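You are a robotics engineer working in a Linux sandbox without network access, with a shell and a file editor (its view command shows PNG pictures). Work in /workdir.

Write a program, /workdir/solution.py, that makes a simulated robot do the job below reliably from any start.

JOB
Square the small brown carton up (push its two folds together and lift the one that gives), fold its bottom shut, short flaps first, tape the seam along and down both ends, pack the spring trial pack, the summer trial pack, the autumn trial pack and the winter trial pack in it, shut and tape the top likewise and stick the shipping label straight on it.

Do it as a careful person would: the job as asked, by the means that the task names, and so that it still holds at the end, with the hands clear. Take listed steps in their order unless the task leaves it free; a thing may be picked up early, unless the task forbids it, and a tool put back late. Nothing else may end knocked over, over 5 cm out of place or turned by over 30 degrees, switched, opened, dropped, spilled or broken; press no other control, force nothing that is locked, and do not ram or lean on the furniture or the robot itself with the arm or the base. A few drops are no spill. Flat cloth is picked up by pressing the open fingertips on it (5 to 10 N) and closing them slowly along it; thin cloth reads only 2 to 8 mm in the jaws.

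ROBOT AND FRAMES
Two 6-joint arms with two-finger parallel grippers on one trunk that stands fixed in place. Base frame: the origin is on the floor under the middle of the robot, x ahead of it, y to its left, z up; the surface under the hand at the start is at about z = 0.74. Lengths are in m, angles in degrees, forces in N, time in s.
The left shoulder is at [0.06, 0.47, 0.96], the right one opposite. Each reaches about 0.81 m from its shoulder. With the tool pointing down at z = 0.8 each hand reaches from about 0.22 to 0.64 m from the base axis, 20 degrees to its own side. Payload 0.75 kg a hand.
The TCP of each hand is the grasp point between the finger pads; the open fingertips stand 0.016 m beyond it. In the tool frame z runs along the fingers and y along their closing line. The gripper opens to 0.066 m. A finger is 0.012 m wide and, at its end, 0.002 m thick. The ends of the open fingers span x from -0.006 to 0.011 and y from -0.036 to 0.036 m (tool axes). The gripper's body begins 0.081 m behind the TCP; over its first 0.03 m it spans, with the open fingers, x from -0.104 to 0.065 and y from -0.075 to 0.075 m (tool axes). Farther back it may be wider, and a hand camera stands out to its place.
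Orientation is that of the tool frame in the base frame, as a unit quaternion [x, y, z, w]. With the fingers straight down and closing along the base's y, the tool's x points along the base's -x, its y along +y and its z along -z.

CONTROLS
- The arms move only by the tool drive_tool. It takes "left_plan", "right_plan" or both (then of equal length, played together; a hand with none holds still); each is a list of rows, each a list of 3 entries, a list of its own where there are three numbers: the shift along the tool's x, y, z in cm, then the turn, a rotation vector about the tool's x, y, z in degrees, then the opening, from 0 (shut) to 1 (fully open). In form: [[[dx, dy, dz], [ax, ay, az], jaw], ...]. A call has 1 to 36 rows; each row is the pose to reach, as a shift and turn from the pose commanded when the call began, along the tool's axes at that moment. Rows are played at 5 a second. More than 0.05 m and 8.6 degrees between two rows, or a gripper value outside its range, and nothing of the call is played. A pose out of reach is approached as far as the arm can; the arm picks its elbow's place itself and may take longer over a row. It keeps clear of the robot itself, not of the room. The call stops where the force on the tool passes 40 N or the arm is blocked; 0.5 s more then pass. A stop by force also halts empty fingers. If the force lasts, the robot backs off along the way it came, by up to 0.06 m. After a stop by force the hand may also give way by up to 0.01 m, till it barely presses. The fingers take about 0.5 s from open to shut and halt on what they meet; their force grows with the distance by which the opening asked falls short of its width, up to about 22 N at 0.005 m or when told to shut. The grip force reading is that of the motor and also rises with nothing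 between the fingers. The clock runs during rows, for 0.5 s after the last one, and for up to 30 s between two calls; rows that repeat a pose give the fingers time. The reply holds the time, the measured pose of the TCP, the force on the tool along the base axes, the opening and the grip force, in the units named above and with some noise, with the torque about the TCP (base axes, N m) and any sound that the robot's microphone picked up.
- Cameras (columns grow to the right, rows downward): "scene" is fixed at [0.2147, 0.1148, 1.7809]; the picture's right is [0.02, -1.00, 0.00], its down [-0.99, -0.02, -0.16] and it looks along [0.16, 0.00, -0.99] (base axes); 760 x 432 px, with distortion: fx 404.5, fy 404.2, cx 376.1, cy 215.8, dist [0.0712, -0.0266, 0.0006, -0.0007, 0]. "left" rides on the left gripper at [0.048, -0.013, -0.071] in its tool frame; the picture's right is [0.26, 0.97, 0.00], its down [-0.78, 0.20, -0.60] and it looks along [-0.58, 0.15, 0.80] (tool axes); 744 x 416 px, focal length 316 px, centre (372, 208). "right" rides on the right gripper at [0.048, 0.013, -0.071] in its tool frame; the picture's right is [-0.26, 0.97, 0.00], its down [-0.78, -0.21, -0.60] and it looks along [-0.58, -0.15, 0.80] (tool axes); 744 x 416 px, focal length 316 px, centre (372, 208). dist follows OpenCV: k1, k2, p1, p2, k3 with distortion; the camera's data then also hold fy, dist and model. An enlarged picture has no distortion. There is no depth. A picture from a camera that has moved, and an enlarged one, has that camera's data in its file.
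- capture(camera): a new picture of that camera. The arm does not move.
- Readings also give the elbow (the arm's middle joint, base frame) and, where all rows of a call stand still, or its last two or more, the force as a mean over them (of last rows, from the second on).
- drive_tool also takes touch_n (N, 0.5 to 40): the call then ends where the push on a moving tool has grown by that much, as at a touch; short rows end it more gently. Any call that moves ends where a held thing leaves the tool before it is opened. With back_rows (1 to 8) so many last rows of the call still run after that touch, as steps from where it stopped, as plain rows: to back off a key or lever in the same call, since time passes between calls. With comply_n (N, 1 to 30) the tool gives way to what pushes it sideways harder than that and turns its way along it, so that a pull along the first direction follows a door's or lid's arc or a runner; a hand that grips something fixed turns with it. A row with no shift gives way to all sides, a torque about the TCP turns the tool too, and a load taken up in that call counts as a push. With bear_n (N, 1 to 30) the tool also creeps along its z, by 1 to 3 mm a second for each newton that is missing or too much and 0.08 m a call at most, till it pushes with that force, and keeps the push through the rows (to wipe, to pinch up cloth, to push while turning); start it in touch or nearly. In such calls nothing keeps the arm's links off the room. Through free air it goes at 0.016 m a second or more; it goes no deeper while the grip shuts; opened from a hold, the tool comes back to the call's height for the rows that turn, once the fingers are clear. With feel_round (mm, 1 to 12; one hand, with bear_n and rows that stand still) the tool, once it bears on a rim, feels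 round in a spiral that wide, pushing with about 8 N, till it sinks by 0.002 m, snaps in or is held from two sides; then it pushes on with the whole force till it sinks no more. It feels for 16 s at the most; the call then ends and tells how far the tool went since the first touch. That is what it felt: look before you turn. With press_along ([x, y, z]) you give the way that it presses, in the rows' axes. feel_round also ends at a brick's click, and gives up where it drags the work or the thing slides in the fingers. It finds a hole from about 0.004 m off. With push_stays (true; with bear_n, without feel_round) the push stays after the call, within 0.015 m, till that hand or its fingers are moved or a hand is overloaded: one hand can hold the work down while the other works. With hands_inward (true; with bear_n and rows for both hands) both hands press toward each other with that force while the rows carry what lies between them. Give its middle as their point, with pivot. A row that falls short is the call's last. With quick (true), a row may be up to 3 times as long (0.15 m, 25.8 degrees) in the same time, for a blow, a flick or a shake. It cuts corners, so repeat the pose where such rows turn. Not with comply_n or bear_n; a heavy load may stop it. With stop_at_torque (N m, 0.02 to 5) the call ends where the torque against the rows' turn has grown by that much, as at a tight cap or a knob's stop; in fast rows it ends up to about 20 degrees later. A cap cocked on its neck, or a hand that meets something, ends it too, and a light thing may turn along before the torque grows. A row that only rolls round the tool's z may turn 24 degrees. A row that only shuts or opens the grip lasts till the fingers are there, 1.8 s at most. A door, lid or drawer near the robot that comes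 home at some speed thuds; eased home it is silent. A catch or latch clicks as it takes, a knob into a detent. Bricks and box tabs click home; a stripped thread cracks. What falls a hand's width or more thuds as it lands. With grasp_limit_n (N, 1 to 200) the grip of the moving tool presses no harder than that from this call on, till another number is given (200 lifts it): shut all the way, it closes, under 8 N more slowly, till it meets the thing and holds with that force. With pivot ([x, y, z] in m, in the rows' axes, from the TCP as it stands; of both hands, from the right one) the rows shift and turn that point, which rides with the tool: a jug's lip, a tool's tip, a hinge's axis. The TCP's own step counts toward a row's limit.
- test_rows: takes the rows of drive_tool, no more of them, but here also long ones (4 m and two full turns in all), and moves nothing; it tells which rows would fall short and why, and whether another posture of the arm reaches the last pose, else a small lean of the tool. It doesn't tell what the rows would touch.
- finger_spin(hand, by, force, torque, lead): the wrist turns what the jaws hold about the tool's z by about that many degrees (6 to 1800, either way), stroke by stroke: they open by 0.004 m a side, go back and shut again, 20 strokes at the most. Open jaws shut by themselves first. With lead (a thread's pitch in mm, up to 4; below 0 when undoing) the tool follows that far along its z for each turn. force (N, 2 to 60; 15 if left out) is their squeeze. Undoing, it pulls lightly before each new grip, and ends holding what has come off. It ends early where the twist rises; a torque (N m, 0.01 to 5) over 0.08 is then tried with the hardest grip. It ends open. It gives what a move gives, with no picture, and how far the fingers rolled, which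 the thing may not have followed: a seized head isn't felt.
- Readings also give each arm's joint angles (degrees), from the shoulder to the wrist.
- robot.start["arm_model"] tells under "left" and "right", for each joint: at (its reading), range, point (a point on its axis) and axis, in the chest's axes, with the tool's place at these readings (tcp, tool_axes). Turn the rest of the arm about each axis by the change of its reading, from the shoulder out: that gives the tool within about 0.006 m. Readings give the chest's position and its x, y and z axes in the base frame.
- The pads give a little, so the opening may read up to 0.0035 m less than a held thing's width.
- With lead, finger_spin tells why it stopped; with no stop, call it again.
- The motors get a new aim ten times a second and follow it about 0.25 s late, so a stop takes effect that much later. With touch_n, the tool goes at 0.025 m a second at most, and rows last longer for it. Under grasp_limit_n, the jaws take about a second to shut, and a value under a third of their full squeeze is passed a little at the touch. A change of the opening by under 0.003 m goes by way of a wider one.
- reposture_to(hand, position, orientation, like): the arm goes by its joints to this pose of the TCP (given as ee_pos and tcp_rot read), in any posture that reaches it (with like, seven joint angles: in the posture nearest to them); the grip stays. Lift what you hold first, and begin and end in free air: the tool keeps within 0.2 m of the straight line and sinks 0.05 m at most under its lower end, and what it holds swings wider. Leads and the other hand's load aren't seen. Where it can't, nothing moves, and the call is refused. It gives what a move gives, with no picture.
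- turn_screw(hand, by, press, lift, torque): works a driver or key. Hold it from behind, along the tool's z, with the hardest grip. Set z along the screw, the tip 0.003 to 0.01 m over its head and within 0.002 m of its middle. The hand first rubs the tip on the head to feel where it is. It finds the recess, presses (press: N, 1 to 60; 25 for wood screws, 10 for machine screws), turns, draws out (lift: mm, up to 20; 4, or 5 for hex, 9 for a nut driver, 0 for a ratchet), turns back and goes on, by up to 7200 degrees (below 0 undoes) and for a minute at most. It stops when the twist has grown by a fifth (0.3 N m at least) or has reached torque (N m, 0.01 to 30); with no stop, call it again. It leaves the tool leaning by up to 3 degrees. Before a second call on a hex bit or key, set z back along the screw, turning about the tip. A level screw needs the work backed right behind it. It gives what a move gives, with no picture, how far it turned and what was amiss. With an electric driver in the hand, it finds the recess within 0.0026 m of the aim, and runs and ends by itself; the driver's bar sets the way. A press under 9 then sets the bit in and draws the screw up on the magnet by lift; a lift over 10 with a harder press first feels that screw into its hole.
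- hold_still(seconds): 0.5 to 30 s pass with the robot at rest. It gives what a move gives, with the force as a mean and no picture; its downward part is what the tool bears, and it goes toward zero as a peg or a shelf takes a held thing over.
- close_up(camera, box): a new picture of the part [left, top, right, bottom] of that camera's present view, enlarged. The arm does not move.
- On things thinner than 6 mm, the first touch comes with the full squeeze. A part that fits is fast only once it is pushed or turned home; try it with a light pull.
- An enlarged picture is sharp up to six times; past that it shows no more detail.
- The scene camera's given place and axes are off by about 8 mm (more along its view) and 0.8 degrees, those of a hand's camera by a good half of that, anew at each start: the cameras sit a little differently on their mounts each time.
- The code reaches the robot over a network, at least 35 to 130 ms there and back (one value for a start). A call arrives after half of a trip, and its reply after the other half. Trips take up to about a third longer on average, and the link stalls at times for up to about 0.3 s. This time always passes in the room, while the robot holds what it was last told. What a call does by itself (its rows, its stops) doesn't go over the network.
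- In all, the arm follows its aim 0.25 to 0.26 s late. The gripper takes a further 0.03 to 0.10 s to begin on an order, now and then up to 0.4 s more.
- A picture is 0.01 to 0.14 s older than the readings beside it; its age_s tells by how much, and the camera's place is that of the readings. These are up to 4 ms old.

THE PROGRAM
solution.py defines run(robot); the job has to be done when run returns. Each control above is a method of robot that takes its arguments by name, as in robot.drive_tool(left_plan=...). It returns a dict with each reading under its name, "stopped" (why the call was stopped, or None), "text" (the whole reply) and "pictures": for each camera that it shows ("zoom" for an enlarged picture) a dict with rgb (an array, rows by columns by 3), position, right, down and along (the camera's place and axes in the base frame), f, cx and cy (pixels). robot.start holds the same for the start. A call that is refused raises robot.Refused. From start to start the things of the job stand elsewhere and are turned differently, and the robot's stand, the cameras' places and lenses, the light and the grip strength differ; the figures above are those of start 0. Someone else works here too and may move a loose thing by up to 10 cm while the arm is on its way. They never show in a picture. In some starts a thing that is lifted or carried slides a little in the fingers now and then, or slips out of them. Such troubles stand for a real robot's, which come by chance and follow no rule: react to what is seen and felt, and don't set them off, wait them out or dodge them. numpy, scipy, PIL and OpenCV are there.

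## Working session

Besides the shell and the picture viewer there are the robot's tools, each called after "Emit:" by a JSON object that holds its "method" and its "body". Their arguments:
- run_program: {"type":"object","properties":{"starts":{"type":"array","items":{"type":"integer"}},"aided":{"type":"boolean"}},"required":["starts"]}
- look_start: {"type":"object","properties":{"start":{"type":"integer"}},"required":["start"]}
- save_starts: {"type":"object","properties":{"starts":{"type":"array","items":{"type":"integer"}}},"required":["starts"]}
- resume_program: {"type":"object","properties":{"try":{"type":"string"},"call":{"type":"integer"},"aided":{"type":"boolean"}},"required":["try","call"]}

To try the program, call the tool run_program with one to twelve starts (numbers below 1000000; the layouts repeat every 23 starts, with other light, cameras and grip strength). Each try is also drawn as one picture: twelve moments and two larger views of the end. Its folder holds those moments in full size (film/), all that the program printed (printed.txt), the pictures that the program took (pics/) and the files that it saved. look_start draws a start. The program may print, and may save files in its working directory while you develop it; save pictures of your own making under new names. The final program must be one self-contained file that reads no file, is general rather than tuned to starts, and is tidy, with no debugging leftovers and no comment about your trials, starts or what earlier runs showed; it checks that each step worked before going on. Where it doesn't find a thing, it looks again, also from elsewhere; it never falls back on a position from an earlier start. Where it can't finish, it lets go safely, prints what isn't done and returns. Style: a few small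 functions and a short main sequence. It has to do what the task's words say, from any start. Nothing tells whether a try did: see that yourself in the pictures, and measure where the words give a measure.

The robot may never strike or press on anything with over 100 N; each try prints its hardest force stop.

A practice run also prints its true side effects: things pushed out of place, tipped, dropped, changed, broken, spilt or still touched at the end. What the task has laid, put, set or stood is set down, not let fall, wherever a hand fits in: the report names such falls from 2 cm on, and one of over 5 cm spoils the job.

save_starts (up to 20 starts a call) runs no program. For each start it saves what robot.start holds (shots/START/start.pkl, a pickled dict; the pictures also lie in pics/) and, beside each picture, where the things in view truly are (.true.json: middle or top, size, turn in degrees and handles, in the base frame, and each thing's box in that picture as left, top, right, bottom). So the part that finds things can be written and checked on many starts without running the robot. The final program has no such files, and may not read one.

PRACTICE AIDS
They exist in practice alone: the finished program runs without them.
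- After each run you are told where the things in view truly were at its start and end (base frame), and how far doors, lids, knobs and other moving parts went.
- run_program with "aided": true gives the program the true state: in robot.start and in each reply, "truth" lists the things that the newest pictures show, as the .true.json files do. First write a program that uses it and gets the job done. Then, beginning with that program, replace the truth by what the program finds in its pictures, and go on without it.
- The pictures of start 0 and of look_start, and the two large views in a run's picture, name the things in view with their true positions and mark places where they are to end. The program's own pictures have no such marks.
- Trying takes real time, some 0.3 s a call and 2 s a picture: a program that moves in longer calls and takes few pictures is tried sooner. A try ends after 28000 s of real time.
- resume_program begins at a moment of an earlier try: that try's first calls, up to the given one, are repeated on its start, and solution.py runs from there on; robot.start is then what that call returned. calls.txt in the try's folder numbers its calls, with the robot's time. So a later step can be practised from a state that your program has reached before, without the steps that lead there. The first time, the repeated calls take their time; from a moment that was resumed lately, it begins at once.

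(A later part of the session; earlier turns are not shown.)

```bash
cd /workdir; sed -n 1,400p src/job.py
```

```text
# ------------------------------------------------------------ shared moves

PARK = {"left": (0.27, 0.43, 1.02), "right": (0.27, -0.43, 1.02)}
OPENING = (0.405, -0.06, -93, 0.13)    # x, y, heading and least distance from the table's edge: for the flat carton,
FOLDING = (0.34, 0.005, -86, 0.07)     # for work on its flaps
TAPING = (0.38, -0.113, -42, 0.11)     # and along its seam


def site(eye, x, y, yaw, room):
    return place(max(x, eye.edge + room), y, yaw)


def finger(p, toward, lean, roll=0.0):
    """Fingertips at p, pointing down and leaning toward a heading; at no roll the hand's camera is underneath."""
    return shift(p) @ turn(Z, toward) @ turn(Y, 180 - lean) @ turn(Z, roll) @ shift(0, 0, -TIP)


def inward(side):
    """Heading, in the carton's frame, from a hand's own end of the carton to its middle."""
    return 90 + 90 * mirror(side)


def both(rig, pose, *ways, **options):
    """Move both hands alike; pose(side, *way) gives a hand's pose and opening for each of the ways."""
    rig.move(**{s: [pose(s, *way) for way in ways] for s in SIDES}, **options)


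def feel(rig, side, way, force=6):
    """Move until something is touched; False if nothing is."""
    return not rig.go(side, shift(way) @ rig.aim[side], step=0.004, touch_n=force)


def bear(rig, force, tries=7, **ways):
    """Push on with one or both hands, each along its own way, until they read this force; returns what was added to the aims."""
    start = dict(rig.aim)
    for _ in range(tries):
        missing = {s: min(10, force + rig.force(s) @ way) for s, way in ways.items()}
        missing = {s: m for s, m in missing.items() if not -5 < m < 2.5}
        if not missing:
            break
        rig.move(**{s: pushing(rig, s, rig.aim[s], 0.7 * m * ways[s]) for s, m in missing.items()}, step=0.006)
    return {s: shift(rig.aim[s][:3, 3] - start[s][:3, 3]) for s in ways}


def pushing(rig, side, T, force):
    """Where to aim for a hand that is held at T to exert this force."""
    return shift(give(side, rig.angles(side), force)) @ T


def settle(rig, side, T, tolerance=0.002):
    """Bring the measured pose to T by aiming off; returns that offset, which also holds for poses nearby."""
    for _ in range(4):
        error = T[:3, 3] - rig.pose(side)[:3, 3]
        twisted = rotvec(T @ inv(rig.pose(side)))
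        if np.linalg.norm(error) < tolerance and np.linalg.norm(twisted) < 2.5:
            break
        A = twist([0, 0, 0, *(0.7 * twisted)]) @ rig.aim[side]
        A[:3, 3] = rig.aim[side][:3, 3] + 0.9 * error
        rig.go(side, A)
    return rig.aim[side] @ inv(T)


def park(rig, *sides):
    rig.fly(**{s: finger(PARK[s], 0, 10) for s in sides or SIDES}, jaw=1.0)


def let_go(rig):
    """Set down what is carried, ease the fingers open, draw both hands back and park them."""
    if rig.load:
        side, rig.load = rig.load[0], None
        feel(rig, side, (TABLE - rig.pose(side)[2, 3]) * Z, 8)
    back = {s: rig.pose(s) @ shift(0, 0, -0.05) for s in SIDES}
    for ways in ({s: (rig.pose(s), min(1.0, rig.width(s) / JAW + 0.25)) for s in SIDES}, back,
                 {s: lifted(T, max(0.0, 1.03 - T[2, 3])) for s, T in back.items()}):
        try:
            rig.move(**ways, step=0.012)
        except Stopped:
            continue
    park(rig)


def persist(rig, eye, step, *arguments, tries=3):
    """Do a step; where it goes wrong, let go and start it afresh from what is then seen."""
    for left in reversed(range(tries)):
        try:
            return step(rig, eye, *arguments)
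        except Failed as trouble:
            print("%s: %s" % (step.__name__.replace("_", " "), trouble))
            let_go(rig)
            if not left:
                raise


def approach(rig, find, T, above, jaw=1.0):
    """Bring both hands to above(side, T) and look again, following the thing if it has been moved."""
    for _ in range(4):
        rig.fly(**{s: above(s, T) for s in SIDES}, jaw=jaw)
        T, before = find(T), T
        if close(T, before, 0.015, 6):
            return T
    raise Failed("the carton does not stay where it was seen")


# ------------------------------------------------------------------- packs

def outline(P, size, n=5):
    """Points all over the footprint of a thing."""
    grid = np.linspace(-0.5, 0.5, n)
    return apply(P, [[a * size[0], b * size[1], 0] for a in grid for b in grid])


def gap(P, size, points):
    """Least distance from the points to a block that stands at P."""
    p = apply(inv(P), points) - [0, 0, size[2] / 2]
    return np.linalg.norm(np.maximum(np.abs(p) - np.array(size) / 2, 0), axis=1).min()


def strain(T, others=()):
    """How hard a pose is for the left arm: zero in the middle of its range and well clear of other things."""
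    q, body = posture("left", T), apply(T, BODY)
    room = min([body[:, 2].min() - TABLE] + [gap(P, size, body) for P, size in others])
    if margin(q) < 2 or room < 0.004:
        return np.inf
    return max(0, 45 - q[2]) + max(0, 25 - margin(q)) + max(0, 20 - q[4]) + 0.03 * abs(q[5]) + max(0, 30 - 1500 * room)


def easiest(P, grips, others=()):
    """Of grips (cost, pose in the pack's frame), the pose that suits the arm best, and what it costs in all."""
    best = None, np.inf
    for cost, grip in sorted(grips, key=lambda g: g[0]):
        if cost < best[1]:
            cost += max(strain(P @ grip, others), strain(lifted(P @ grip @ shift(0, 0, -0.075), 0.05)))
            best = (grip, cost) if cost < best[1] else best
    return best


def any_grips(size):
    return [(0.4 * abs(lean) + 1.5 * abs(tilt) + 300 * abs(off),
             turn(Z, way) @ shift(off, 0, size[2] - 0.004) @ turn(X, tilt) @ turn(Y, 180 - lean))
            for way in (90, -90) for lean in range(-49, 50, 7) for tilt in (0, -6, 6, -11, 11, -16, 16) for off in (0, -0.022, 0.022)]


def packing_grips(size):
    """Upright and off the pack's middle, so that the gripper's body fits between the carton's short flaps."""
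    return [(0, turn(Z, way) @ shift(0.022, 0, size[2]) @ turn(Y, 180)) for way in (90, -90)]


def obstacles(eye, name):
    return [eye.pack(n) for n in PACKS if n != name and not eye.packed(n)] + [(lifted(eye.label(), -FEEDER[2]) @ shift(0.014, 0, 0), FEEDER)]


def take_pack(rig, eye, name, grips, others):
    """Lift a pack with the left hand; returns its size and the grip."""
    def over(P, back):
        return P @ grip @ shift(0, 0, -back)

    P, size = eye.pack(name)
    for _ in range(4):
        grip = easiest(P, grips(size), others)[0]
        if grip is None:
            raise Failed("the %s pack is out of reach" % name)
        rig.fly(lifted(over(P, 0.075), 0.05), jaw=1.0)
        rig.go("left", over(P, 0.075))
        P, before = eye.pack_by_hand(name, P, size), P
        if close(P, before, 0.025, 15):
            break
        rig.go("left", lifted(rig.aim["left"], 0.05))
    settle(rig, "left", over(P, 0.04))
    if feel(rig, "left", 0.04 * over(P, 0)[:3, 2], 14):
        raise Failed("a finger has come down on the %s pack" % name)
    rig.go("left", 0.0)
    if abs(rig.width("left") - size[0]) > 0.008:
        raise Failed("the %s pack is not between the fingers" % name)
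    rig.load = "left", "the %s pack" % name
    rig.go("left", lifted(over(P, 0), 0.03), lifted(over(P, 0.06), 0.07), step=0.015)
    return size, grip


def free_spot(eye, others, size, grip):
    """A place on the left of the table with room for the fingers, from where the pack can be packed."""
    points = np.vstack([outline(P, s) for P, s in others])

    def room(P):
        x, y, _ = outline(P, size, 2).T
        return min(gap(P, size + [0.035, 0, 0], points), x.min() - eye.edge, 0.485 - y.max(), y.min() - 0.185)

    def worth(P):
        return 2000 * min(room(P), 0.025) - strain(P @ grip, others) - easiest(P, packing_grips(size), others)[1]

    spots = [place(x, y, yaw) for x in np.arange(0.27, 0.6, 0.02) for y in np.arange(0.22, 0.46, 0.02) for yaw in range(-180, 180, 30)]
    return max(sorted(spots, key=room)[-300:], key=worth)


def set_aside(rig, eye, name):
    """Move a pack that lies where the carton needs room, or that cannot be packed from where it lies."""
    (P, size), others = eye.pack(name), obstacles(eye, name)
    if outline(P, size, 2)[:, 1].min() > 0.18 and easiest(P, packing_grips(size), others)[1] < 45:
        return
    size, grip = take_pack(rig, eye, name, any_grips, others)
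    grip = tool(grip[:3, 3], grip[:3, 2] * [0, 1, 1], y=X * np.sign(grip[0, 1]))
    T = free_spot(eye, others, size, grip) @ grip
    rig.fly(lifted(T, 0.12))
    rig.go("left", lifted(T, 0.02), step=0.02)
    settle(rig, "left", lifted(T, 0.02), 0.004)
    feel(rig, "left", -0.03 * Z)
    rig.load = None
    rig.go("left", 1.0)
    rig.go("left", lifted(rig.aim["left"], 0.1), step=0.025)
    park(rig, "left")


def spread_flap(rig, eye):
    """Bend the far long flap outward, while the other hand holds the near one, so that the gripper fits in."""
    def at(side, B, out, z, jaw=0.4):
        return B @ finger([0, -mirror(side) * (HINGE[1] + out), z], inward(side), 25 if side == "right" else 38, 180), jaw

    if eye.box(UPRIGHT, OPEN)[1]["far"] < -12:
        return
    B = approach(rig, lambda B: eye.box(B, OPEN)[0], eye.box(UPRIGHT, OPEN)[0], lambda s, B: at(s, B, 0, 0.14)[0])
    for far, near, step in (([(0, 0.09, 1), (0, 0.048, 1)], [(0, 0.09, 1), (0, 0.028, 1)], 0.015),
                            ([(0.012, 0.047), (0.042, 0.038), (0.066, 0.022), (0.066, 0.022)], [(0.012, 0.028), (0.038, 0.028), (0.045, 0.028)], 0.008),
                            ([(0.042, 0.038), (0.022, 0.046), (0.022, 0.12, 0.8)], [(0.02, 0.028), (0, 0.03), (0, 0.12, 0.8)], 0.012)):
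        rig.move([at("left", B, *w) for w in far], [at("right", B, *w) for w in near], step=step)
    park(rig)
    if eye.box(B, OPEN)[1]["far"] > -12:
        raise Failed("the long flap has not stayed open")


def pack(rig, eye, name, piles):
    """Set a pack on the lower of the two piles (their heights) at the carton's ends."""
    end = min(piles, key=piles.get)
    if eye.packed(name):
        piles[end] += PACK[2]
        return
    B = eye.box(UPRIGHT, OPEN)[0]
    size, _ = take_pack(rig, eye, name, packing_grips, obstacles(eye, name))
    low = 0.004 - HEIGHT + piles[end] + size[2]

    def at(u, z):
        v, lean = np.interp(z, [-0.047, 0.013], [0.002, 0.014]), np.interp(z, [0.06, 0.14], [0, 14])
        return B @ shift(0, v, z) @ turn([0.5, -1, 0], lean) @ turn(Z, 90 + 90 * end) @ shift(0.022 - u, 0, 0) @ turn(Y, 180)

    rig.go("left", lifted(rig.aim["left"], 0.09), step=0.025)
    rig.fly(at(0.035, 0.15))
    off = settle(rig, "left", at(0.035, 0.135), 0.003)
    rig.go("left", off @ at(0.035, low + 0.09), off @ at(0.035, low + 0.055), step=0.018)
    rig.go("left", off @ at(0.058, low + 0.048), off @ at(0.058, low + 0.02), off @ at(0.058, low), None, step=0.01)
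    rig.load = None
    rig.go("left", 1.0)
    rig.go("left", off @ at(0.056, low + 0.03), off @ at(0.04, low + 0.06), off @ at(0.04, 0.14), step=0.02)
    park(rig, "left")
    if not eye.packed(name):
        raise Failed("the %s pack is not in the carton" % name)
    piles[end] += size[2]


# --------------------------------------------------- squaring the carton up

def drag_flat(rig, eye):
    """Press on the flat carton with both hands and slide it to where it is opened."""
    goal = site(eye, *OPENING)
    for _ in range(5):
        C = eye.flat()
        if close(C, goal, 0.02, 6):
            return C
        by = np.clip(wrap(heading(goal[:3, 0]) - heading(C[:3, 0])), -52, 52)

        def at(side, C, t, z):
            a, b = apply(C, [0.075, 0, 0.012]), apply(goal, [0.075, 0, 0.012])
            toward = 90 * mirror(side) + by * (t - 0.5)
            return finger(a + t * (b - a) + [-0.1 * cosd(toward), -0.1 * sind(toward), z], 50 * mirror(side), 25)

        C = approach(rig, eye.flat, C, lambda s, C: at(s, C, 0, 0.1), 0.0)
        both(rig, at, (C, 0, 0.008))
        off = bear(rig, 15, left=-Z, right=-Z)
        both(rig, lambda s, t: off[s] @ at(s, C, t, 0.008), *[(t,) for t in np.linspace(0, 1, 7)], (1,), step=0.012)
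        both(rig, at, (C, 1, 0.1))
        park(rig)
    raise Failed("the flat carton has not followed the hands")


def fingertip(rig, side):
    """Where the outer fingertip of a hand at a fold is read to be."""
    return apply(rig.pose(side), [0, -mirror(side) * rig.width(side) / 2, TIP])


def table_level(rig, *sides):
    """Touch the table; returns the height above it that is then read for the fingertips."""
    bear(rig, 12, **{s: -Z for s in sides})
    level = {s: fingertip(rig, s)[2] - TABLE for s in sides}
    if max(level.values()) > 0.015:
        raise Failed("the table is not under the fingers")
    return level


def close_in(rig, pose, heights, along):
    """Slant down and inward in short steps, so that no joint sticks, until both fingertips meet the folds at these heights.

    Returns the heights and the distance from the folds that were then aimed at."""
    aims = {s: z + 0.003 for s, z in heights.items()}
    rig.move(**{s: [pose(s, 0.03, z + 0.016), pose(s, 0.042, z + 0.014), pose(s, 0.034, z)] for s, z in aims.items()}, step=0.012)
    for out in (0.028, 0.022, 0.016, *np.arange(0.01, -0.024, -0.005)):
        errors = {s: TABLE + z - fingertip(rig, s)[2] for s, z in heights.items()}
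        aims = {s: np.clip(z + np.clip(0.7 * errors[s], -0.005, 0.0015), heights[s] - 0.01, heights[s] + 0.006) for s, z in aims.items()}
        rig.move(**{s: pose(s, out, z) for s, z in aims.items()}); log("   in %.3f" % out, *[np.round([1000 * (aims[s] - heights[s]), 1000 * (fingertip(rig, s)[2] - TABLE - heights[s]), rig.force(s) @ along], 1) for s in SIDES], np.linalg.norm(fingertip(rig, "left") - fingertip(rig, "right")).round(4))
        if out < 0.012 and (rig.force("right") - rig.force("left")) @ along > 11:
            return aims, out
    raise Failed("a finger has slipped over its fold")


def push_folds(rig, eye):
    """Push the two folds together and lift the right one, which gives; the carton then stays a little open."""
    def pad(C, out, z, lean=30, rolled=0.0):
        """The left hand's outer finger at the left fold; rolling takes the other finger out of the wall's way."""
        T = finger([-LENGTH / 2 - out - 0.005 * rolled, 0, z], -20 * rolled, lean, 80 * rolled - 90)
        return C @ T @ shift(0, -JAW / 2, 0), 1.0

    def lift(C, out, z, angle=0):
        p = [LENGTH / 2 + WIDTH * cosd(angle) + out, 0, WIDTH * sind(angle) - 0.0003 * angle + z]
        return C @ finger(p, 180, np.interp(angle, [28, 50], [8, 25]), 90), 0.0

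    def beside(side, C, out, z):
        return (pad if side == "left" else lift)(C, out, z)

    def squeeze(*ways):
        """Each way is the angle, the force and the left hand's attitude; returns how far apart the folds then are."""
        plans = {"left": [], "right": []}
        for angle, force, *attitude in ways:
            D = C @ shift(WIDTH / 2 * (1 - cosd(min(angle, 42))), 0, 0)
            down = 5 if attitude else 0.2 * force
            for s, (T, jaw), F in (("left", pad(D, 0, aims["left"], *attitude), force * C[:3, 0] - down * Z),
                                   ("right", lift(D, 0, aims["right"], angle), -force * C[:3, 0])):
                plans[s].append((pushing(rig, s, off[s] @ T, F), jaw))
        rig.move(**plans, step=0.007, angle=6)
        return np.linalg.norm(fingertip(rig, "left") - fingertip(rig, "right"))

    C = approach(rig, eye.flat, drag_flat(rig, eye), lambda s, C: beside(s, C, 0.024, 0.1)[0], 0.0)
    both(rig, beside, (C, 0.024, 0.008))
    level = table_level(rig, *SIDES); log(level)
    for height in (0.004, 0.005, 0.003):                  # the fold gives only if it is pushed between its two layers
        heights = {"left": level["left"] + height, "right": level["right"] + 0.0045}
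        aims, out = close_in(rig, lambda s, out, z: beside(s, C, out, z), heights, C[:3, 0])
        off = {s: shift(mirror(s) * (out + 0.012) * C[:3, 0]) for s in SIDES}
        squeeze((0, 14))
        off = {s: T @ off[s] for s, T in bear(rig, 19, 2, left=C[:3, 0] - 0.2 * Z, right=-C[:3, 0]).items()}; log("h", fingertip(rig, "left")[2] - TABLE - level["left"], *[off[s][:3, 3] for s in SIDES]); eye.note(0)
        if (rig.force("right") - rig.force("left")) @ C[:3, 0] < 24:
            raise Failed("a finger has slipped over its fold")
        flat = np.linalg.norm(fingertip(rig, "left") - fingertip(rig, "right"))
        now = squeeze((10, 14), (21, 14)); log("span", flat, flat - now); eye.note(21)
        if now < flat - 0.002:
            break
        squeeze((10, 10), (0, 4), (0, -8))
    else:
        raise Failed("the fold has not given")
    force = 7
    for ways in ([(22, 30 - 7 * t, t) for t in np.linspace(0, 1, 6)], [(32, 23, 1)], [(44, 25, 1)], [(56, 31, 1)], [(68, 36, 1)], [(80, 38, 1)]):
        squeeze(*[(angle, force, *attitude) for angle, *attitude in ways]); eye.note(ways[0][0]); log("      force", round(force, 1))
        force += 0.7 * (6 + 70 / ways[0][0] - rig.force("right") @ C[:3, 0])
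    squeeze((60, force - 5, 36, 1), (42, force - 7, 33, 1))
    C = C @ shift(0.019, 0, 0)
    rig.move([pad(C, out, z, 30, 1) for out, z in ((0.01, 0.005), (0.03, 0.02), (0.04, 0.11))],
             [lift(C, *way) for way in ((0.008, 0, 28), (0.035, 0.006, 22), (0.035, 0.09, 22))], step=0.015)
    park(rig)


def overbend(rig, eye, C, start):
    """Raise the right fold between the open fingers and, bearing down on it, swing the carton well past square."""
    def block(C, out, z):
        return C @ finger([-LENGTH / 2 - out, 0, z], -10, 38, -60), 0.0

    def astride(C, angle, drop, out=0.0):
        steep = max(angle, 60)
        u = LENGTH / 2 + WIDTH * cosd(angle) - min(drop, 0.027) * cosd(steep) / sind(steep)
        return C @ finger([u + out, 0, max(0.025, WIDTH * sind(angle) - drop)], 180, 30, 90) @ shift(0, JAW / 2, 0)

    def beside(side, C, z):
        return block(C, 0.016, z) if side == "left" else (astride(C, start, 0.038 - z, 0.035), 1.0)

    def swing(force, *ways):
        rig.go("right", *[pushing(rig, "right", off @ astride(C, *way), -force * C[:3, 0]) for way in ways], step=0.008)

    C, off = approach(rig, lambda C: eye.tube(C)[0], C, lambda s, C: beside(s, C, 0.1)[0]), np.eye(4)
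    both(rig, beside, (C, 0.008))
    table_level(rig, "left")
    C = C @ shift(-0.012, 0, 0)
    swing(7, *[(angle, 0.017) for angle in (start, 35, 48, 60) if angle >= start])
    for _ in range(8):
        u, _, z = apply(inv(C), fingertip(rig, "right")) - apply(inv(C), fingertip(rig, "left"))
        angle = heading([u - LENGTH, z]); eye.note(round(angle))
        if angle > 79:
            break
        off = shift((rig.aim["right"][:3, 3] - astride(C, angle, 0.017)[:3, 3]) * [1, 1, 0])
        swing(0, (min(angle + 12, 88), 0.017))
    else:
        raise Failed("the walls do not come upright")
    swing(0, (88, 0.03))
    off = bear(rig, 19, right=-Z)["right"] @ shift(off[:3, 3] / 2); eye.note(90)
    top = fingertip(rig, "right")[2]
```

```bash
cd /workdir; sed -n 400,771p src/job.py; cat src/aided.py
```

```text
    top = fingertip(rig, "right")[2]
    rig.go("left", block(C, 0.04, 0.015), block(C, 0.11, 0.11), step=0.015); eye.note(91)
    for angle in (104, 116, 124, 131, 137, 143):          # the walls stop dead at 135 degrees
        swing(0, (angle - 4, 0.03), (angle, 0.03)); eye.note(angle); log("    sunk", top - fingertip(rig, "right")[2])
        if top - fingertip(rig, "right")[2] > 0.036:
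            break
        off = bear(rig, 18, 1, right=-Z)["right"] @ off
    off = np.eye(4)
    swing(0, (120, 0.027), (100, 0.02, 0.005), (80, 0.01, 0.015), (80, -0.05, 0.03))
    park(rig)


def square_up(rig, eye):
    if eye.tube()[1] < 9:
        push_folds(rig, eye)
    C, angle = eye.tube()
    if 9 <= angle < 65:
        overbend(rig, eye, C, angle)
    if eye.tube(C)[1] < 65:
        raise Failed("the carton has sprung back")


def stand_on_end(rig, eye):
    """Take the squared carton by its two near short flaps and stand it up with these flaps on top."""
    def middle(C=None):
        C, angle = eye.tube(C)
        return C @ shift(0.085 * cosd(angle), 0, 0.076)

    def grip(side, M, back=0.0, jaw=0.0):
        lean = np.interp(eye.edge, [0.27, 0.315], [55, 68])
        return M @ finger([mirror(side) * 0.11, -0.095, 0.015], 90 + 12 * mirror(side), lean) @ shift(0, 0, -back), jaw

    M = approach(rig, lambda M: middle(lifted(M, -0.076)), middle(), lambda s, M: grip(s, lifted(M, 0.1), 0.07)[0])
    both(rig, grip, (lifted(M, 0.022), 0.045, 1.0))
    both(rig, grip, (lifted(M, 0.005), 0, 1.0), step=0.012)
    rig.move(0.0, 0.0)
    foot = FLAP + HEIGHT / 2
    goal = shift(0, -0.018, foot) @ site(eye, *FOLDING) @ turn(Z, -3)
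    swing = [lifted(T, TABLE + 0.03 + foot * sind(a) + WIDTH / 2 * cosd(a) - T[2, 3]) @ turn(X, -a)
             for T, a in zip(between(M, goal, 1, 1, 6), range(15, 91, 15))]
    both(rig, grip, (lifted(M, 0.04),), *[(T,) for T in swing], step=0.015, angle=5)
    both(rig, grip, (lifted(goal, 0.003) @ turn(X, -90),), step=0.008)
    rig.move(1.0, 1.0)
    both(rig, grip, (shift(-0.012, 0, 0.05) @ goal @ turn(X, -82), 0.015, 1.0), step=0.015)
    park(rig)


# -------------------------------------------------------- moving the carton

def bring(rig, eye, B, state, goal, reach=0.02, angle=7):
    """Pinch the carton by its end walls and shift it until it stands at the goal; returns where it stands."""
    full = B[2, 3] < UPSIDE_DOWN[2, 3] - 0.01 and state != OPEN
    squeeze, up = (0.02, 0.006) if full else (0.013, 0.015)

    def pinch(side, B, inset, up=0.0):
        lean, swing, roll = (42, np.interp(eye.edge, [0.26, 0.32], [15, 26]), 180) if side == "right" else (30, 0, 0)
        wall = [mirror(side) * (HINGE[0] + BOARD / 2 - inset), 0, 0]
        return B @ shift(0, 0, up - HEIGHT / 2) @ turn(X, swing) @ finger(wall, inward(side), lean, roll)

    B = eye.box(B, state)[0]
    goal = aim = lifted(site(eye, *goal), B[2, 3] - TABLE)
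    for _ in range(3):
        if close(B, goal, reach, angle):
            return B
        B = approach(rig, lambda B: eye.box(B, state)[0], B, lambda s, B: pinch(s, B, -0.04, 0.11))
        both(rig, pinch, (B, -0.025))
        both(rig, pinch, (B, squeeze), step=0.008)
        both(rig, pinch, *[(T, squeeze, up) for T in [B] + between(B, aim, 1, 10)], (aim, squeeze), step=0.012, angle=5)
        both(rig, pinch, (aim, 0), (aim, -0.028), step=0.008)
        both(rig, pinch, (aim, -0.028, 0.1))
        park(rig)
        B = eye.box(aim, state)[0]
        aim = shift(np.clip(goal[:3, 3] - B[:3, 3], -0.02, 0.02) / 2) @ goal
    if not close(B, goal, 2 * reach, 2 * angle):
        raise Failed("the carton has not followed the hands")
    return B


def turn_over(rig, eye):
    """Pinch the end walls between the shut fingertips, lift the carton and roll it onto its taped bottom."""
    def pinch(side, M, angle, inset=0.018):
        wall = [mirror(side) * (HINGE[0] + BOARD / 2 - inset), 0, 0]
        return M @ turn(X, -angle) @ finger(wall, inward(side), 90 - 38 * cosd(angle), 90 * mirror(side))

    B = bring(rig, eye, UPSIDE_DOWN, SHUT, FOLDING)
    B = approach(rig, lambda B: eye.box(B, SHUT)[0], B, lambda s, B: pinch(s, lifted(B, 0.044), 0, -0.045), 0.0)
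    start, end = B @ shift(0, -0.003, -0.061), shift(-0.005, 0.035, 0.07) @ site(eye, *FOLDING)
    high = lifted(end, 0.105)
    both(rig, pinch, (start, 0, -0.025))
    both(rig, pinch, (start, 0), step=0.008)
    both(rig, pinch, (lifted(start, 0.025), 0), (high, 0), step=0.02)
    both(rig, pinch, *[(high, a) for a in np.linspace(0, 180, 27)[1:]], angle=8.5)
    both(rig, pinch, (lifted(end, 0.03), 180), step=0.02)
    both(rig, pinch, (end, 180), (end, 180, 0), (end, 180, -0.025), step=0.008)
    both(rig, pinch, (lifted(end, 0.17), 180, -0.05))
    park(rig)


# ------------------------------------------------------------------- flaps

def edge_grip(side, B, angle, u=0.085, jaw=0.0):
    """A hand on its own end of a long flap that is folded by the angle: the left takes the far flap."""
    m = mirror(side)
    return B @ shift(0, -m * HINGE[1], 0) @ turn(X, -m * angle) @ finger([m * u, 0, 0.05], inward(side), 78, 180), jaw


def fold_short_flaps(rig, eye, B, give):
    """Push both short flaps down; the right hand, astride the near long flap, then rolls that over them."""
    def left(B, u, z, jaw=1.0):
        return B @ finger([-u, 0.03 - jaw * JAW / 2, z], 0, 55, 180), jaw

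    def right(B, u, z, jaw=1.0, angle=0):
        return B @ shift(0, -HINGE[1], z) @ turn(X, -angle) @ finger([u, 0, 0.0003 * angle], 180, 48, 180), jaw

    def push(side, B, a, up=0.0, out=0.0):
        u, z = HINGE[0] + out - 0.04 * sind(a) + 0.004 * cosd(a), 0.04 * cosd(a) + 0.004 * sind(a) - 0.005
        return (left if side == "left" else right)(B, u, z + up)

    B = approach(rig, lambda B: eye.box(B, OPEN)[0], B, lambda s, B: push(s, B, 0, 0.09, 0.035)[0])
    both(rig, push, (B, 0, 0.01, 0.025))
    both(rig, push, (B, 0, 0.008), (B, 25, 0.005), (B, 50), (B, 75, -0.002), (B, 90, -0.01), step=0.008); eye.note("short")
    rig.move([left(B, 0.07, -0.011, j) for j in (0.8, 0.6, 0.4, 0.2, 0, 0)] + [left(B, 0.066, -0.018 - give, 0)],
             [right(B, 0.073, -0.007 - give, j) for j in (0.85, 0.7, 0.55, 0.4, 0.25, 0.16)] + [right(B, 0.074, -0.012 - give, 0.16)], step=0.008)
    rig.go("right", right(B, 0.074, -0.015 - give, 0.16, 32), right(B, 0.074, -0.01 - give, 0.16, 50), 0.05, step=0.008, angle=5); eye.note("tucked")
    rig.go("left", left(B, 0.085, 0.015, 0), left(B, 0.14, 0.04, 0), step=0.015)
    return B, [right(B, 0.074, -0.012 - give, 0.12, 34), right(B, 0.074, -0.005, 0.16, 18), right(B, 0.08, 0.012, 0.4, 18)]


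def fold_long_flaps(rig, eye, B, far, unroll):
    """Roll both long flaps down by their ends, so that their creases give."""
    def grips(side, *angles):
        return [edge_grip(side, B, a) for a in angles]

    rig.go("left", edge_grip("left", B, far, 0.145, 0.8), step=0.015)
    rig.go("left", edge_grip("left", B, far, jaw=0.8), 0.0, step=0.012)
    if not 0.001 < rig.width("left") < 0.012:
        raise Failed("the far long flap is not between the fingers")
    rig.go("left", *grips("left", *np.linspace(far, 42, 5)[1:]), step=0.008, angle=6)
    rig.move(grips("left", 50, 55), unroll + [edge_grip("right", B, 18, 0.088, 0.55), 0.0], step=0.012); eye.note("out")
    rig.move(grips("left", 55, 55, 55, 65, 75, 88), grips("right", 20, 35, 50, 62, 74, 88), step=0.008, angle=6); eye.note("near")
    both(rig, edge_grip, (B, 65), (B, 42), (B, 40, 0.085, 0.35), (B, 40, 0.145, 0.35), step=0.012)
    rig.move(**{s: (lifted(edge_grip(s, B, 20, 0.15)[0], 0.05), 1.0) for s in SIDES})
    park(rig)


def fold_flaps(rig, eye, B):
    """Fold the flaps that are on top, the short ones first; the long ones spring back halfway and hold them."""
    B = bring(rig, eye, B, OPEN, FOLDING, 0.05, 14)
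    far = eye.box(B, OPEN)[1]["far"]
    B, unroll = fold_short_flaps(rig, eye, B, 0.006 if B[2, 3] > UPRIGHT[2, 3] + 0.01 else 0.0)
    fold_long_flaps(rig, eye, B, far, unroll)
    flaps = eye.box(B, FOLDED)[1]
    if min(flaps["left"], flaps["right"]) < 75 or min(flaps["near"], flaps["far"]) < 28:
        raise Failed("the flaps have not stayed folded")


# -------------------------------------------------------------------- tape

def gun_grip(G):
    """The pose and posture that take the gun's handle, turned a little where that keeps the wrist off its limits."""
    options = []
    for by in range(-20, 21, 4):
        T = turn(Z, by, apply(G, HANDLE)) @ G @ holding(42)
        for near in ([0, 0, 90, 50, -30, 130], [0, 0, 90, 130, 30, 50]):
            q = [np.array(near, float)]
            for h in (0, 0.04, 0.08, 0.12):
                q.append(joints("right", lifted(T, h), q[-1]) if q[-1] is not None else None)
            if q[-1] is not None and q[1][3] > 0 and q[1][5] > -10:
                options.append((min(20, *[min(margin(p), abs(p[4])) for p in q[1:]]) - 0.4 * abs(by), T, q[3]))
    if not options:
        raise Failed("the tape gun is out of reach")
    return max(options, key=lambda o: o[0])[1:]


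def holding(droop):
    """The tool's pose in the gun's frame."""
    return tool(HANDLE, [sind(droop), 0, -cosd(droop)], x=X)


class Gun:
    """The tape gun in the right hand, steered by its roller in the carton's frame."""

    def __init__(self, rig, eye, B):
        self.rig, self.B, self.off = rig, B, np.zeros(3)
        self.roller = apply(inv(holding(45)), ROLLER)
        G = eye.gun()
        for _ in range(4):
            T, q = gun_grip(G)
            rig.repose("right", lifted(T, 0.08), q)
            G, before = eye.gun_by_hand(G), G
            if close(G, before, 0.025, 10):
                break
        self.rest = turn(Z, heading(G[:3, 0]) - heading(before[:3, 0]), G[:3, 3]) @ shift(G[:3, 3] - before[:3, 3]) @ T
        settle(rig, "right", lifted(self.rest, 0.05))
        rig.go("right", lifted(rig.aim["right"], -0.05), step=0.012)
        rig.go("right", 0.0)
        if not 0.017 < rig.width("right") < 0.027:
            raise Failed("the tape gun's handle is not between the fingers")
        rig.load = "right", "the tape gun"
        rig.go("right", lifted(self.rest, 0.06), step=0.01)
        rig.go("right", lifted(self.rest, 0.2), step=0.02)
        self.posture = rig.angles("right")

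    def put_back(self):
        rig, high = self.rig, lifted(self.rest, 0.2)
        rig.glide(right=(high, joints("right", high, self.posture)), rate=6)
        rig.go("right", lifted(self.rest, 0.04), step=0.02)
        rig.load = None
        rig.go("right", lifted(self.rest, -0.003), None, step=0.006)
        rig.go("right", 1.0)
        rig.go("right", lifted(self.rest, 0.12), step=0.015)
        T = finger(PARK["right"], 0, 10)
        rig.repose("right", T, posture("right", T))

    def pose(self, p, pitch):
        """The tool's pose that has the roller at p and the gun pitched forward by so many degrees."""
        T = self.B @ turn(Y, pitch) @ tool([0, 0, 0], -Y, x=-Z) @ holding(45)
        return shift(apply(self.B, p) - apply(T, self.roller)) @ T

    def now(self):
        return apply(inv(self.B) @ self.rig.pose("right"), self.roller)

    def learn(self, axis, value):
        """The roller is known to be at this value along one of the carton's axes."""
        self.roller = self.roller + self.rig.pose("right")[:3, :3].T @ self.B[:3, axis] * (value - self.now()[axis])

    def to(self, u, z, pitch, press=(0, 0), tries=2, step=0.006):
        """Roll to a place on the seam's plane, aiming beyond it by press and correcting the sag in the other directions."""
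        free = np.array([press[0] == 0, 1, press[1] == 0])
        for k in range(tries + 1):
            self.rig.go("right", self.pose(self.off + [u + press[0], 0, z + press[1]], pitch), step=step, angle=5)
            error = ([u, 0, z] - self.now()) * free
            if np.abs(error).max() > 0.04:
                raise Failed("the tape gun is caught")
            if np.abs(error).max() < 0.004 or k == tries:
                break
            self.off = np.clip(self.off + 0.8 * error, -0.025, 0.025)


def hold_shut(rig, eye, B):
    """Press one long flap flat with each hand, then hold both with the left fingers astride the seam."""
    def press(side, B, v, z, jaw=0.0):
        m = mirror(side)
        return B @ (finger([0.03, -v, z], 165, 28, 180) if m > 0 else finger([-0.065, v, z], 0, 36)), jaw

    B = approach(rig, lambda B: eye.box(B, FOLDED)[0], B, lambda s, B: press(s, B, 0.05, 0.11)[0], 0.0)
    both(rig, press, (B, 0.05, 0.06))
    both(rig, press, (B, 0.048, 0.03), (B, 0.041, 0.01), (B, 0.039, 0.002), step=0.007)
    bear(rig, 17, left=-Z, right=-Z); eye.note("pressed")
    rig.go("left", press("left", B, 0.036, 0.02), *[press("left", B, 0.036 * (1 - j), 0.02, j) for j in (0.25, 0.5, 0.75, 1)],
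           press("left", B, 0, -0.002, 1.0), step=0.008)
    bear(rig, 18, left=-Z)
    rig.go("right", press("right", B, 0.036, 0.01), press("right", B, 0.04, 0.09), step=0.015)
    park(rig, "right")
    B, flaps = eye.box(B, SHUT)
    if min(flaps["near"], flaps["far"]) < 80:
        raise Failed("the long flaps are not pressed flat")
    return B


def lay_tape(rig, eye, gun):
    """Roll the tape up the right end wall, along the seam and down the left end wall."""
    B, wall, top = gun.B, HINGE[0] + BOARD / 2 + 0.0115, 0.0135
    gun.to(wall + 0.035, -0.058, 20, step=0.02); eye.note("beside", gun)
    gun.learn(1, eye.roll(B))
    gun.to(wall + 0.035, -0.058, 20)
    for u in np.arange(wall - 0.01, wall - 0.075, -0.007):
        gun.to(u + 0.036, -0.058, 20, (-0.036, 0), 0)
        if gun.now()[0] - u - gun.off[0] > 0.021:
            break
    else:
        raise Failed("the roller has not met the end wall")
    gun.learn(0, wall - 0.012); eye.note("wall", gun)
    press = (-0.036 - gun.off[0], 0)
    gun.to(wall, -0.025, 20, press, 1)
    for z in np.arange(-0.012, 0.05, 0.007):
        gun.to(wall, z, 20, press, 0); eye.note("climb", gun)
        if gun.now()[0] < wall - 0.023:
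            break
    gun.learn(2, top + 0.005)
    gun.to(0.085, top, 10, (0, -0.022), 0); eye.note("top", gun)
    gun.to(0.01, top, -8, (0, -0.022), 1)
    gun.learn(2, top - 0.002); eye.note("half", gun)
    rig.go("left", lifted(rig.aim["left"], 0.07), step=0.008)
    aside = B @ finger([-0.03, 0.052, 0.015], -65, 50)
    rig.go("left", (lifted(aside, 0.025), 0.0))
    settle(rig, "left", aside)
    rig.go("left", lifted(rig.aim["left"], -0.042), step=0.006)
    gun.to(-0.105, top, -15, (0, -0.022), 1); eye.note("end", gun)
    gun.to(-0.108, 0.022, -25, tries=0)
    gun.to(-0.14, 0.012, -60)
    gun.to(-0.135, -0.008, -60, tries=1)
    gun.to(-wall, -0.008, -60, (0.035, 0), 0); eye.note("far wall", gun)
    gun.to(-wall, -0.058, -60, (0.035, 0), 1); eye.note("down", gun)
    gun.to(-0.15, -0.055, -60, tries=0)
    gun.to(-0.16, 0.07, -45, tries=0, step=0.015)


def tape_seam(rig, eye, B):
    B = hold_shut(rig, eye, bring(rig, eye, B, FOLDED, TAPING, 0.018, 5))
    gun = Gun(rig, eye, B)
    try:
        T = gun.pose([0.17, 0, 0.05], 10)
        rig.glide(right=(T, joints("right", T, EASY)), rate=6)
        lay_tape(rig, eye, gun)
    finally:
        rig.go("left", lifted(rig.pose("left"), 0.08), step=0.012)
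        park(rig, "left")
        if rig.load:
            u = gun.now()[0]
            gun.to(u + 0.02 * np.sign(u), 0.1, -20, tries=0, step=0.02)
            gun.to(0.17, 0.1, 0, tries=0, step=0.03)
            gun.put_back()
    if not eye.taped(B):
        raise Failed("the tape does not cover the seam and both ends")


# ------------------------------------------------------------------- label

def take_label(rig, eye):
    """Pinch the end of the label that stands out of the feeder and draw the label off."""
    def pinch(L, x, z=0.0):
        return L @ finger([x - LABEL[0] / 2, 0, z], 0, 70, -90)

    L = eye.label()
    for _ in range(4):
        rig.fly(pinch(L, -0.05, 0.08), jaw=0.6)
        L, before = eye.label(L), L
        if close(L, before, 0.015, 6):
            break
    rig.go("left", pinch(L, -0.025))
    off = settle(rig, "left", pinch(L, -0.025))
    rig.go("left", off @ pinch(L, 0.018), 0.0, step=0.01); eye.note("pinched")
    rig.go("left", off @ pinch(L, -0.045, 0.015), off @ pinch(L, -0.1, 0.06), off @ pinch(L, -0.11, 0.16), step=0.01)


def stick_label(rig, eye):
    """Lay the label along the top, hold it down with the right hand while the left lets go, and rub it on."""
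    B = eye.box(UPRIGHT, SHUT)[0]
    L = B @ shift(0, 0.028, BOARD / 2)

    def hold(x, z):
        return L @ finger([0.018 - LABEL[0] / 2 + x, 0, z], 0, 70, -90)

    def rub(x, y, z, jaw=0.6):
        return L @ finger([x, y, z], 180, 25, 180), jaw

    take_label(rig, eye)
    rig.fly(hold(0.02, 0.1))
    off = settle(rig, "left", hold(0.02, 0.085)); eye.note("hover")
    rig.go("left", off @ hold(0.02, 0.06), off @ hold(0.006, 0.03), off @ hold(0, 0.008), step=0.006); eye.note("laid")
    rig.fly(right=rub(0.035, 0, 0.08)[0], jaw=0.6)
    rig.go("right", rub(0.035, 0, 0.02))
    rig.go("right", rub(0.035, 0, -0.012), rub(0.015, 0, -0.012), step=0.006); eye.note("held")
    rig.go("left", 0.2, off @ hold(-0.04, 0.006), step=0.005); eye.note("out")
    rig.go("left", off @ hold(-0.06, 0.1))
    park(rig, "left"); eye.note("alone")
    rig.go("right", rub(-0.055, 0, -0.012), rub(-0.055, 0, 0.025), step=0.008); eye.note("rubbed")
    rig.go("right", rub(0, 0, 0.08))
    park(rig, "right"); eye.note("end")


# --------------------------------------------------------------------- job

def steps():
    piles = {1: 0.0, -1: 0.0}
    return ([("making room", set_aside, name) for name in PACKS]
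            + [("squaring the carton up", square_up), ("standing it on end", stand_on_end),
               ("folding the bottom", fold_flaps, UPSIDE_DOWN), ("taping the bottom", tape_seam, UPSIDE_DOWN),
               ("turning it over", turn_over), ("opening the top", spread_flap)]
            + [("packing the %s pack" % name, pack, name, piles) for name in PACKS]
            + [("folding the top", fold_flaps, UPRIGHT), ("taping the top", tape_seam, UPRIGHT), ("sticking the label on", stick_label)])
class TrueEye:
    """aided stand-in for the eye: takes the same pictures, answers from the truth"""
    def __init__(s,g):
        s.g=g; s.n=0; s.last=None; os.makedirs('data',exist_ok=True)
    @property
    def edge(s):
        if not hasattr(s.g,'edge'):
            pic=s.g.look('scene'); xs=np.arange(0.12,0.42,0.002); ys=np.arange(0.05,0.45,0.004)
            uv=project(pic,np.stack([*np.meshgrid(xs,ys,indexing='ij'),np.full((len(xs),len(ys)),0.74)],-1)).astype(np.float32)
            b=np.median(cv2.remap(np.ascontiguousarray(pic['rgb']),uv[...,0],uv[...,1],cv2.INTER_LINEAR).astype(float).sum(2),1); s.g.edge=xs[np.argmax(b[3:]-b[:-3])+1]; log('edge',s.g.edge)
        return s.g.edge
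    def keep(s,tag,pic,**k):
        g=s.g; p=dict(pic); p['rgb']=cv2.imencode('.png',pic['rgb'])[1]
        pickle.dump(dict(tag=tag,pic=p,now=g.robot.now,truth=dict(g.robot.truth),last={a:b for a,b in g.last.items() if a not in('pictures','truth')},aim=g.aim,**k),open('data/%04d_%s.pkl'%(g.robot.n,tag),'wb'))
    def zoom(s,tag,P,half=135,**k): s.keep(tag,peek(s.g,P,half)['pictures']['zoom'],**k)
    def scene(s,tag):
        if s.last!=s.g.robot.n: s.keep(tag,s.g.look('scene')); s.last=s.g.robot.n
    def pack(s,name):
        if not isinstance(s.last,tuple) or s.last[1]!=s.g.robot.n: s.scene('scene')
        t=s.g.robot.truth[name+' trial pack']
        if t['tilt']>20: log('TILTED',t)
        return TP(s.g,name+' trial pack'),PACK
    def pack_by_hand(s,name,P,size):
        s.keep('handpack',s.g.look('left'),name=name,guess=P)
        if name+' trial pack' not in s.g.robot.now: s.scene('scene')
        Q=TP(s.g,name+' trial pack'); return Q
    def packed(s,name):
        if 'packing' not in s.g.task: return False
        B=s.box(UPRIGHT,OPEN)[0]; p=apply(inv(B),s.g.robot.truth[name+' trial pack']['centre'])
        if abs(p[0])<0.11 and abs(p[1])<0.07:
            if name in s.g.task: log(name,'in at',p.round(3),s.g.robot.truth[name+' trial pack']['tilt'])
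            return True
    def flat(s,C=None): return s.tube(C)[0]
    def tube(s,C=None):
        if C is None: s.scene('scene')
        s.zoom('tube',apply(CF(s.g),[0.05,0,0.04]),165); C=CF(s.g); a=wall(s.g); log('  tube',C[:2,3].round(3),round(heading(C[:3,0])),round(a)); return C,a
    def flaps(s):
        t=s.g.robot.now; up=BF(s.g)[2,3]>0.88; w='bottom' if up else 'top'
        names=dict(left='left',right='right',near='front' if up else 'back',far='back' if up else 'front')
        return {k:s.g.robot.truth.get('C %s %s flap'%(n,w),{}).get('now',0) for k,n in names.items()}
    def box(s,B,state):
        if s.last==('box',s.g.robot.n): return BF(s.g),s.flaps()
        c=s.g.robot.truth.get('C') or s.g.robot.truth['C inside']
        s.zoom('box',(BF(s.g)[:3,3] if c.get('tilt',0)>45 else B[:3,3]),state=state,guess=B); s.last=('box',s.g.robot.n)
        B2=BF(s.g); f=s.flaps(); c=s.g.robot.now.get('C',{}); log('  box #%d'%s.g.robot.n,state,B2[:3,3].round(3),round(heading(B2[:3,0])),{k[0]:round(v) for k,v in f.items()},'wall',round(wall(s.g)),'tilt',c.get('tilt'))
        if abs(B2[2,3]-B[2,3])>0.01 or abs(c.get('tilt',90)-90)>8 or wall(s.g)<65: raise Failed('the carton does not stand as it should')
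        return B2,f
    def gun(s):
        s.scene('scene'); s.zoom('gun',GF(s.g)[:3,3],90); log('  gun',gunlog(s.g)); return GF(s.g)
    def gun_by_hand(s,G):
        s.keep('handgun',s.g.look('right'),guess=G); return GF(s.g)
    def roll(s,B):
        s.zoom('roll',apply(B,[0.1,0,0]),110,B=B); s.keep('leftroll',s.g.look('left'),B=B); return apply(inv(B)@gun_true(s.g),ROLLER)[1]
    def taped(s,B):
        B,f=s.box(B,SHUT)
        return min(f['near'],f['far'])>85
    def label(s,L=None):
        if 'label' not in s.g.task and hasattr(s,'L'): return s.L
        s.scene('scene'); t=s.g.robot.truth['shipping label']; s.zoom('label',t['centre'],80); s.last=s.g.robot.n
        t=s.g.robot.truth['shipping label']; s.L=place(t['centre'][0],t['centre'][1],t['yaw']+90,t['centre'][2]); return s.L
    def note(s,tag,gun=None):
        g=s.g; t=g.robot.truth
        s.zoom('note',apply(CF(g),[0.03,0,0.06]) if not isinstance(tag,str) else BF(g)[:3,3],135,note=tag); F=[g.force(h).round(0).astype(int) for h in SIDES]
        if not isinstance(tag,str): log('   ',tag,round(wall(g)),CF(g)[:2,3].round(3),round(heading(CF(g)[:3,0])),*F); return
        B=BF(g); x=''
        if gun: x=' '.join(map(str,[*[np.round(v,3) if not isinstance(v,str) else v for v in roller(g,B)[1:]],'read',gun.now().round(3),'off',gun.off.round(3)]))
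        elif tag in('pinched','hover','laid','held','alone','rubbed','end') or tag=='out' and 'label' in g.task:
            l=t['shipping label']; x='label %s %s %s'%(apply(inv(B),l['centre']).round(3),round(wrap(l['yaw']+90-heading(B[:3,0]))),l['tilt'])
        log('   ',tag,'#%d'%g.robot.n,B[:2,3].round(3),round(heading(B[:3,0])),[round(v) for v in s.flaps().values()],*F,x)
def job(robot,run=None,ck=None,stop=None,Eye=TrueEye,tries=3,cal=False):
    g,x=begin(robot,run,ck); eye=Eye(g); todo=steps(); first=x.get('k',0)
    for t in todo:
        if t[1] is pack and 'piles' in x: t[3].update(x['piles'])
    if not run:
        park(g)
        if cal: calib(g,eye)
    for k,(what,step,*a) in list(enumerate(todo))[first:stop]:
        g.task=what; checkpoint(g,'s%d'%k,k=k,piles=todo[10][3]); log('==',k,what)
        try: persist(g,eye,step,*a,tries=tries)
        except Failed as e: log('GAVE UP',what,e); return
    checkpoint(g,'s%d'%(k+1),k=k+1,piles=todo[10][3]); log('FINISHED',g.last['clock'])
def print(*a,**k):
    import builtins; builtins.print(*a,**k)
    if not k and LOG is not sys.stdout: log('PRINT',*a)

CAL=[(0.34,0.10,0.93,90,55,180),(0.36,0.07,0.95,90,78,180),(0.36,0.13,0.90,12,57,0),(0.42,0.10,0.89,40,60,0),(0.40,0.09,0.89,90,52,90),
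     (0.30,0.09,0.88,100,45,0),(0.45,0.22,0.90,25,65,90),(0.46,0.12,0.88,60,45,-60),(0.33,0.26,0.88,0,45,0),(0.42,0.09,0.97,70,65,-90)]
def calpose(side,x,y,z,toward,lean,roll):
    m=mirror(side); return finger([x,-m*y,z],m*toward,lean,m*roll if abs(roll)!=180 else 180)
def calib(g,eye):
    eye.scene('cal0')
    for c in CAL:
        try: g.fly(**{s:calpose(s,*c) for s in SIDES},jaw=0.0)
        except Failed as e: log('CAL',c,e); continue
        for s in SIDES: eye.zoom('cal'+s,apply(g.pose(s),[0,0,-0.01]),65)
    park(g)
```

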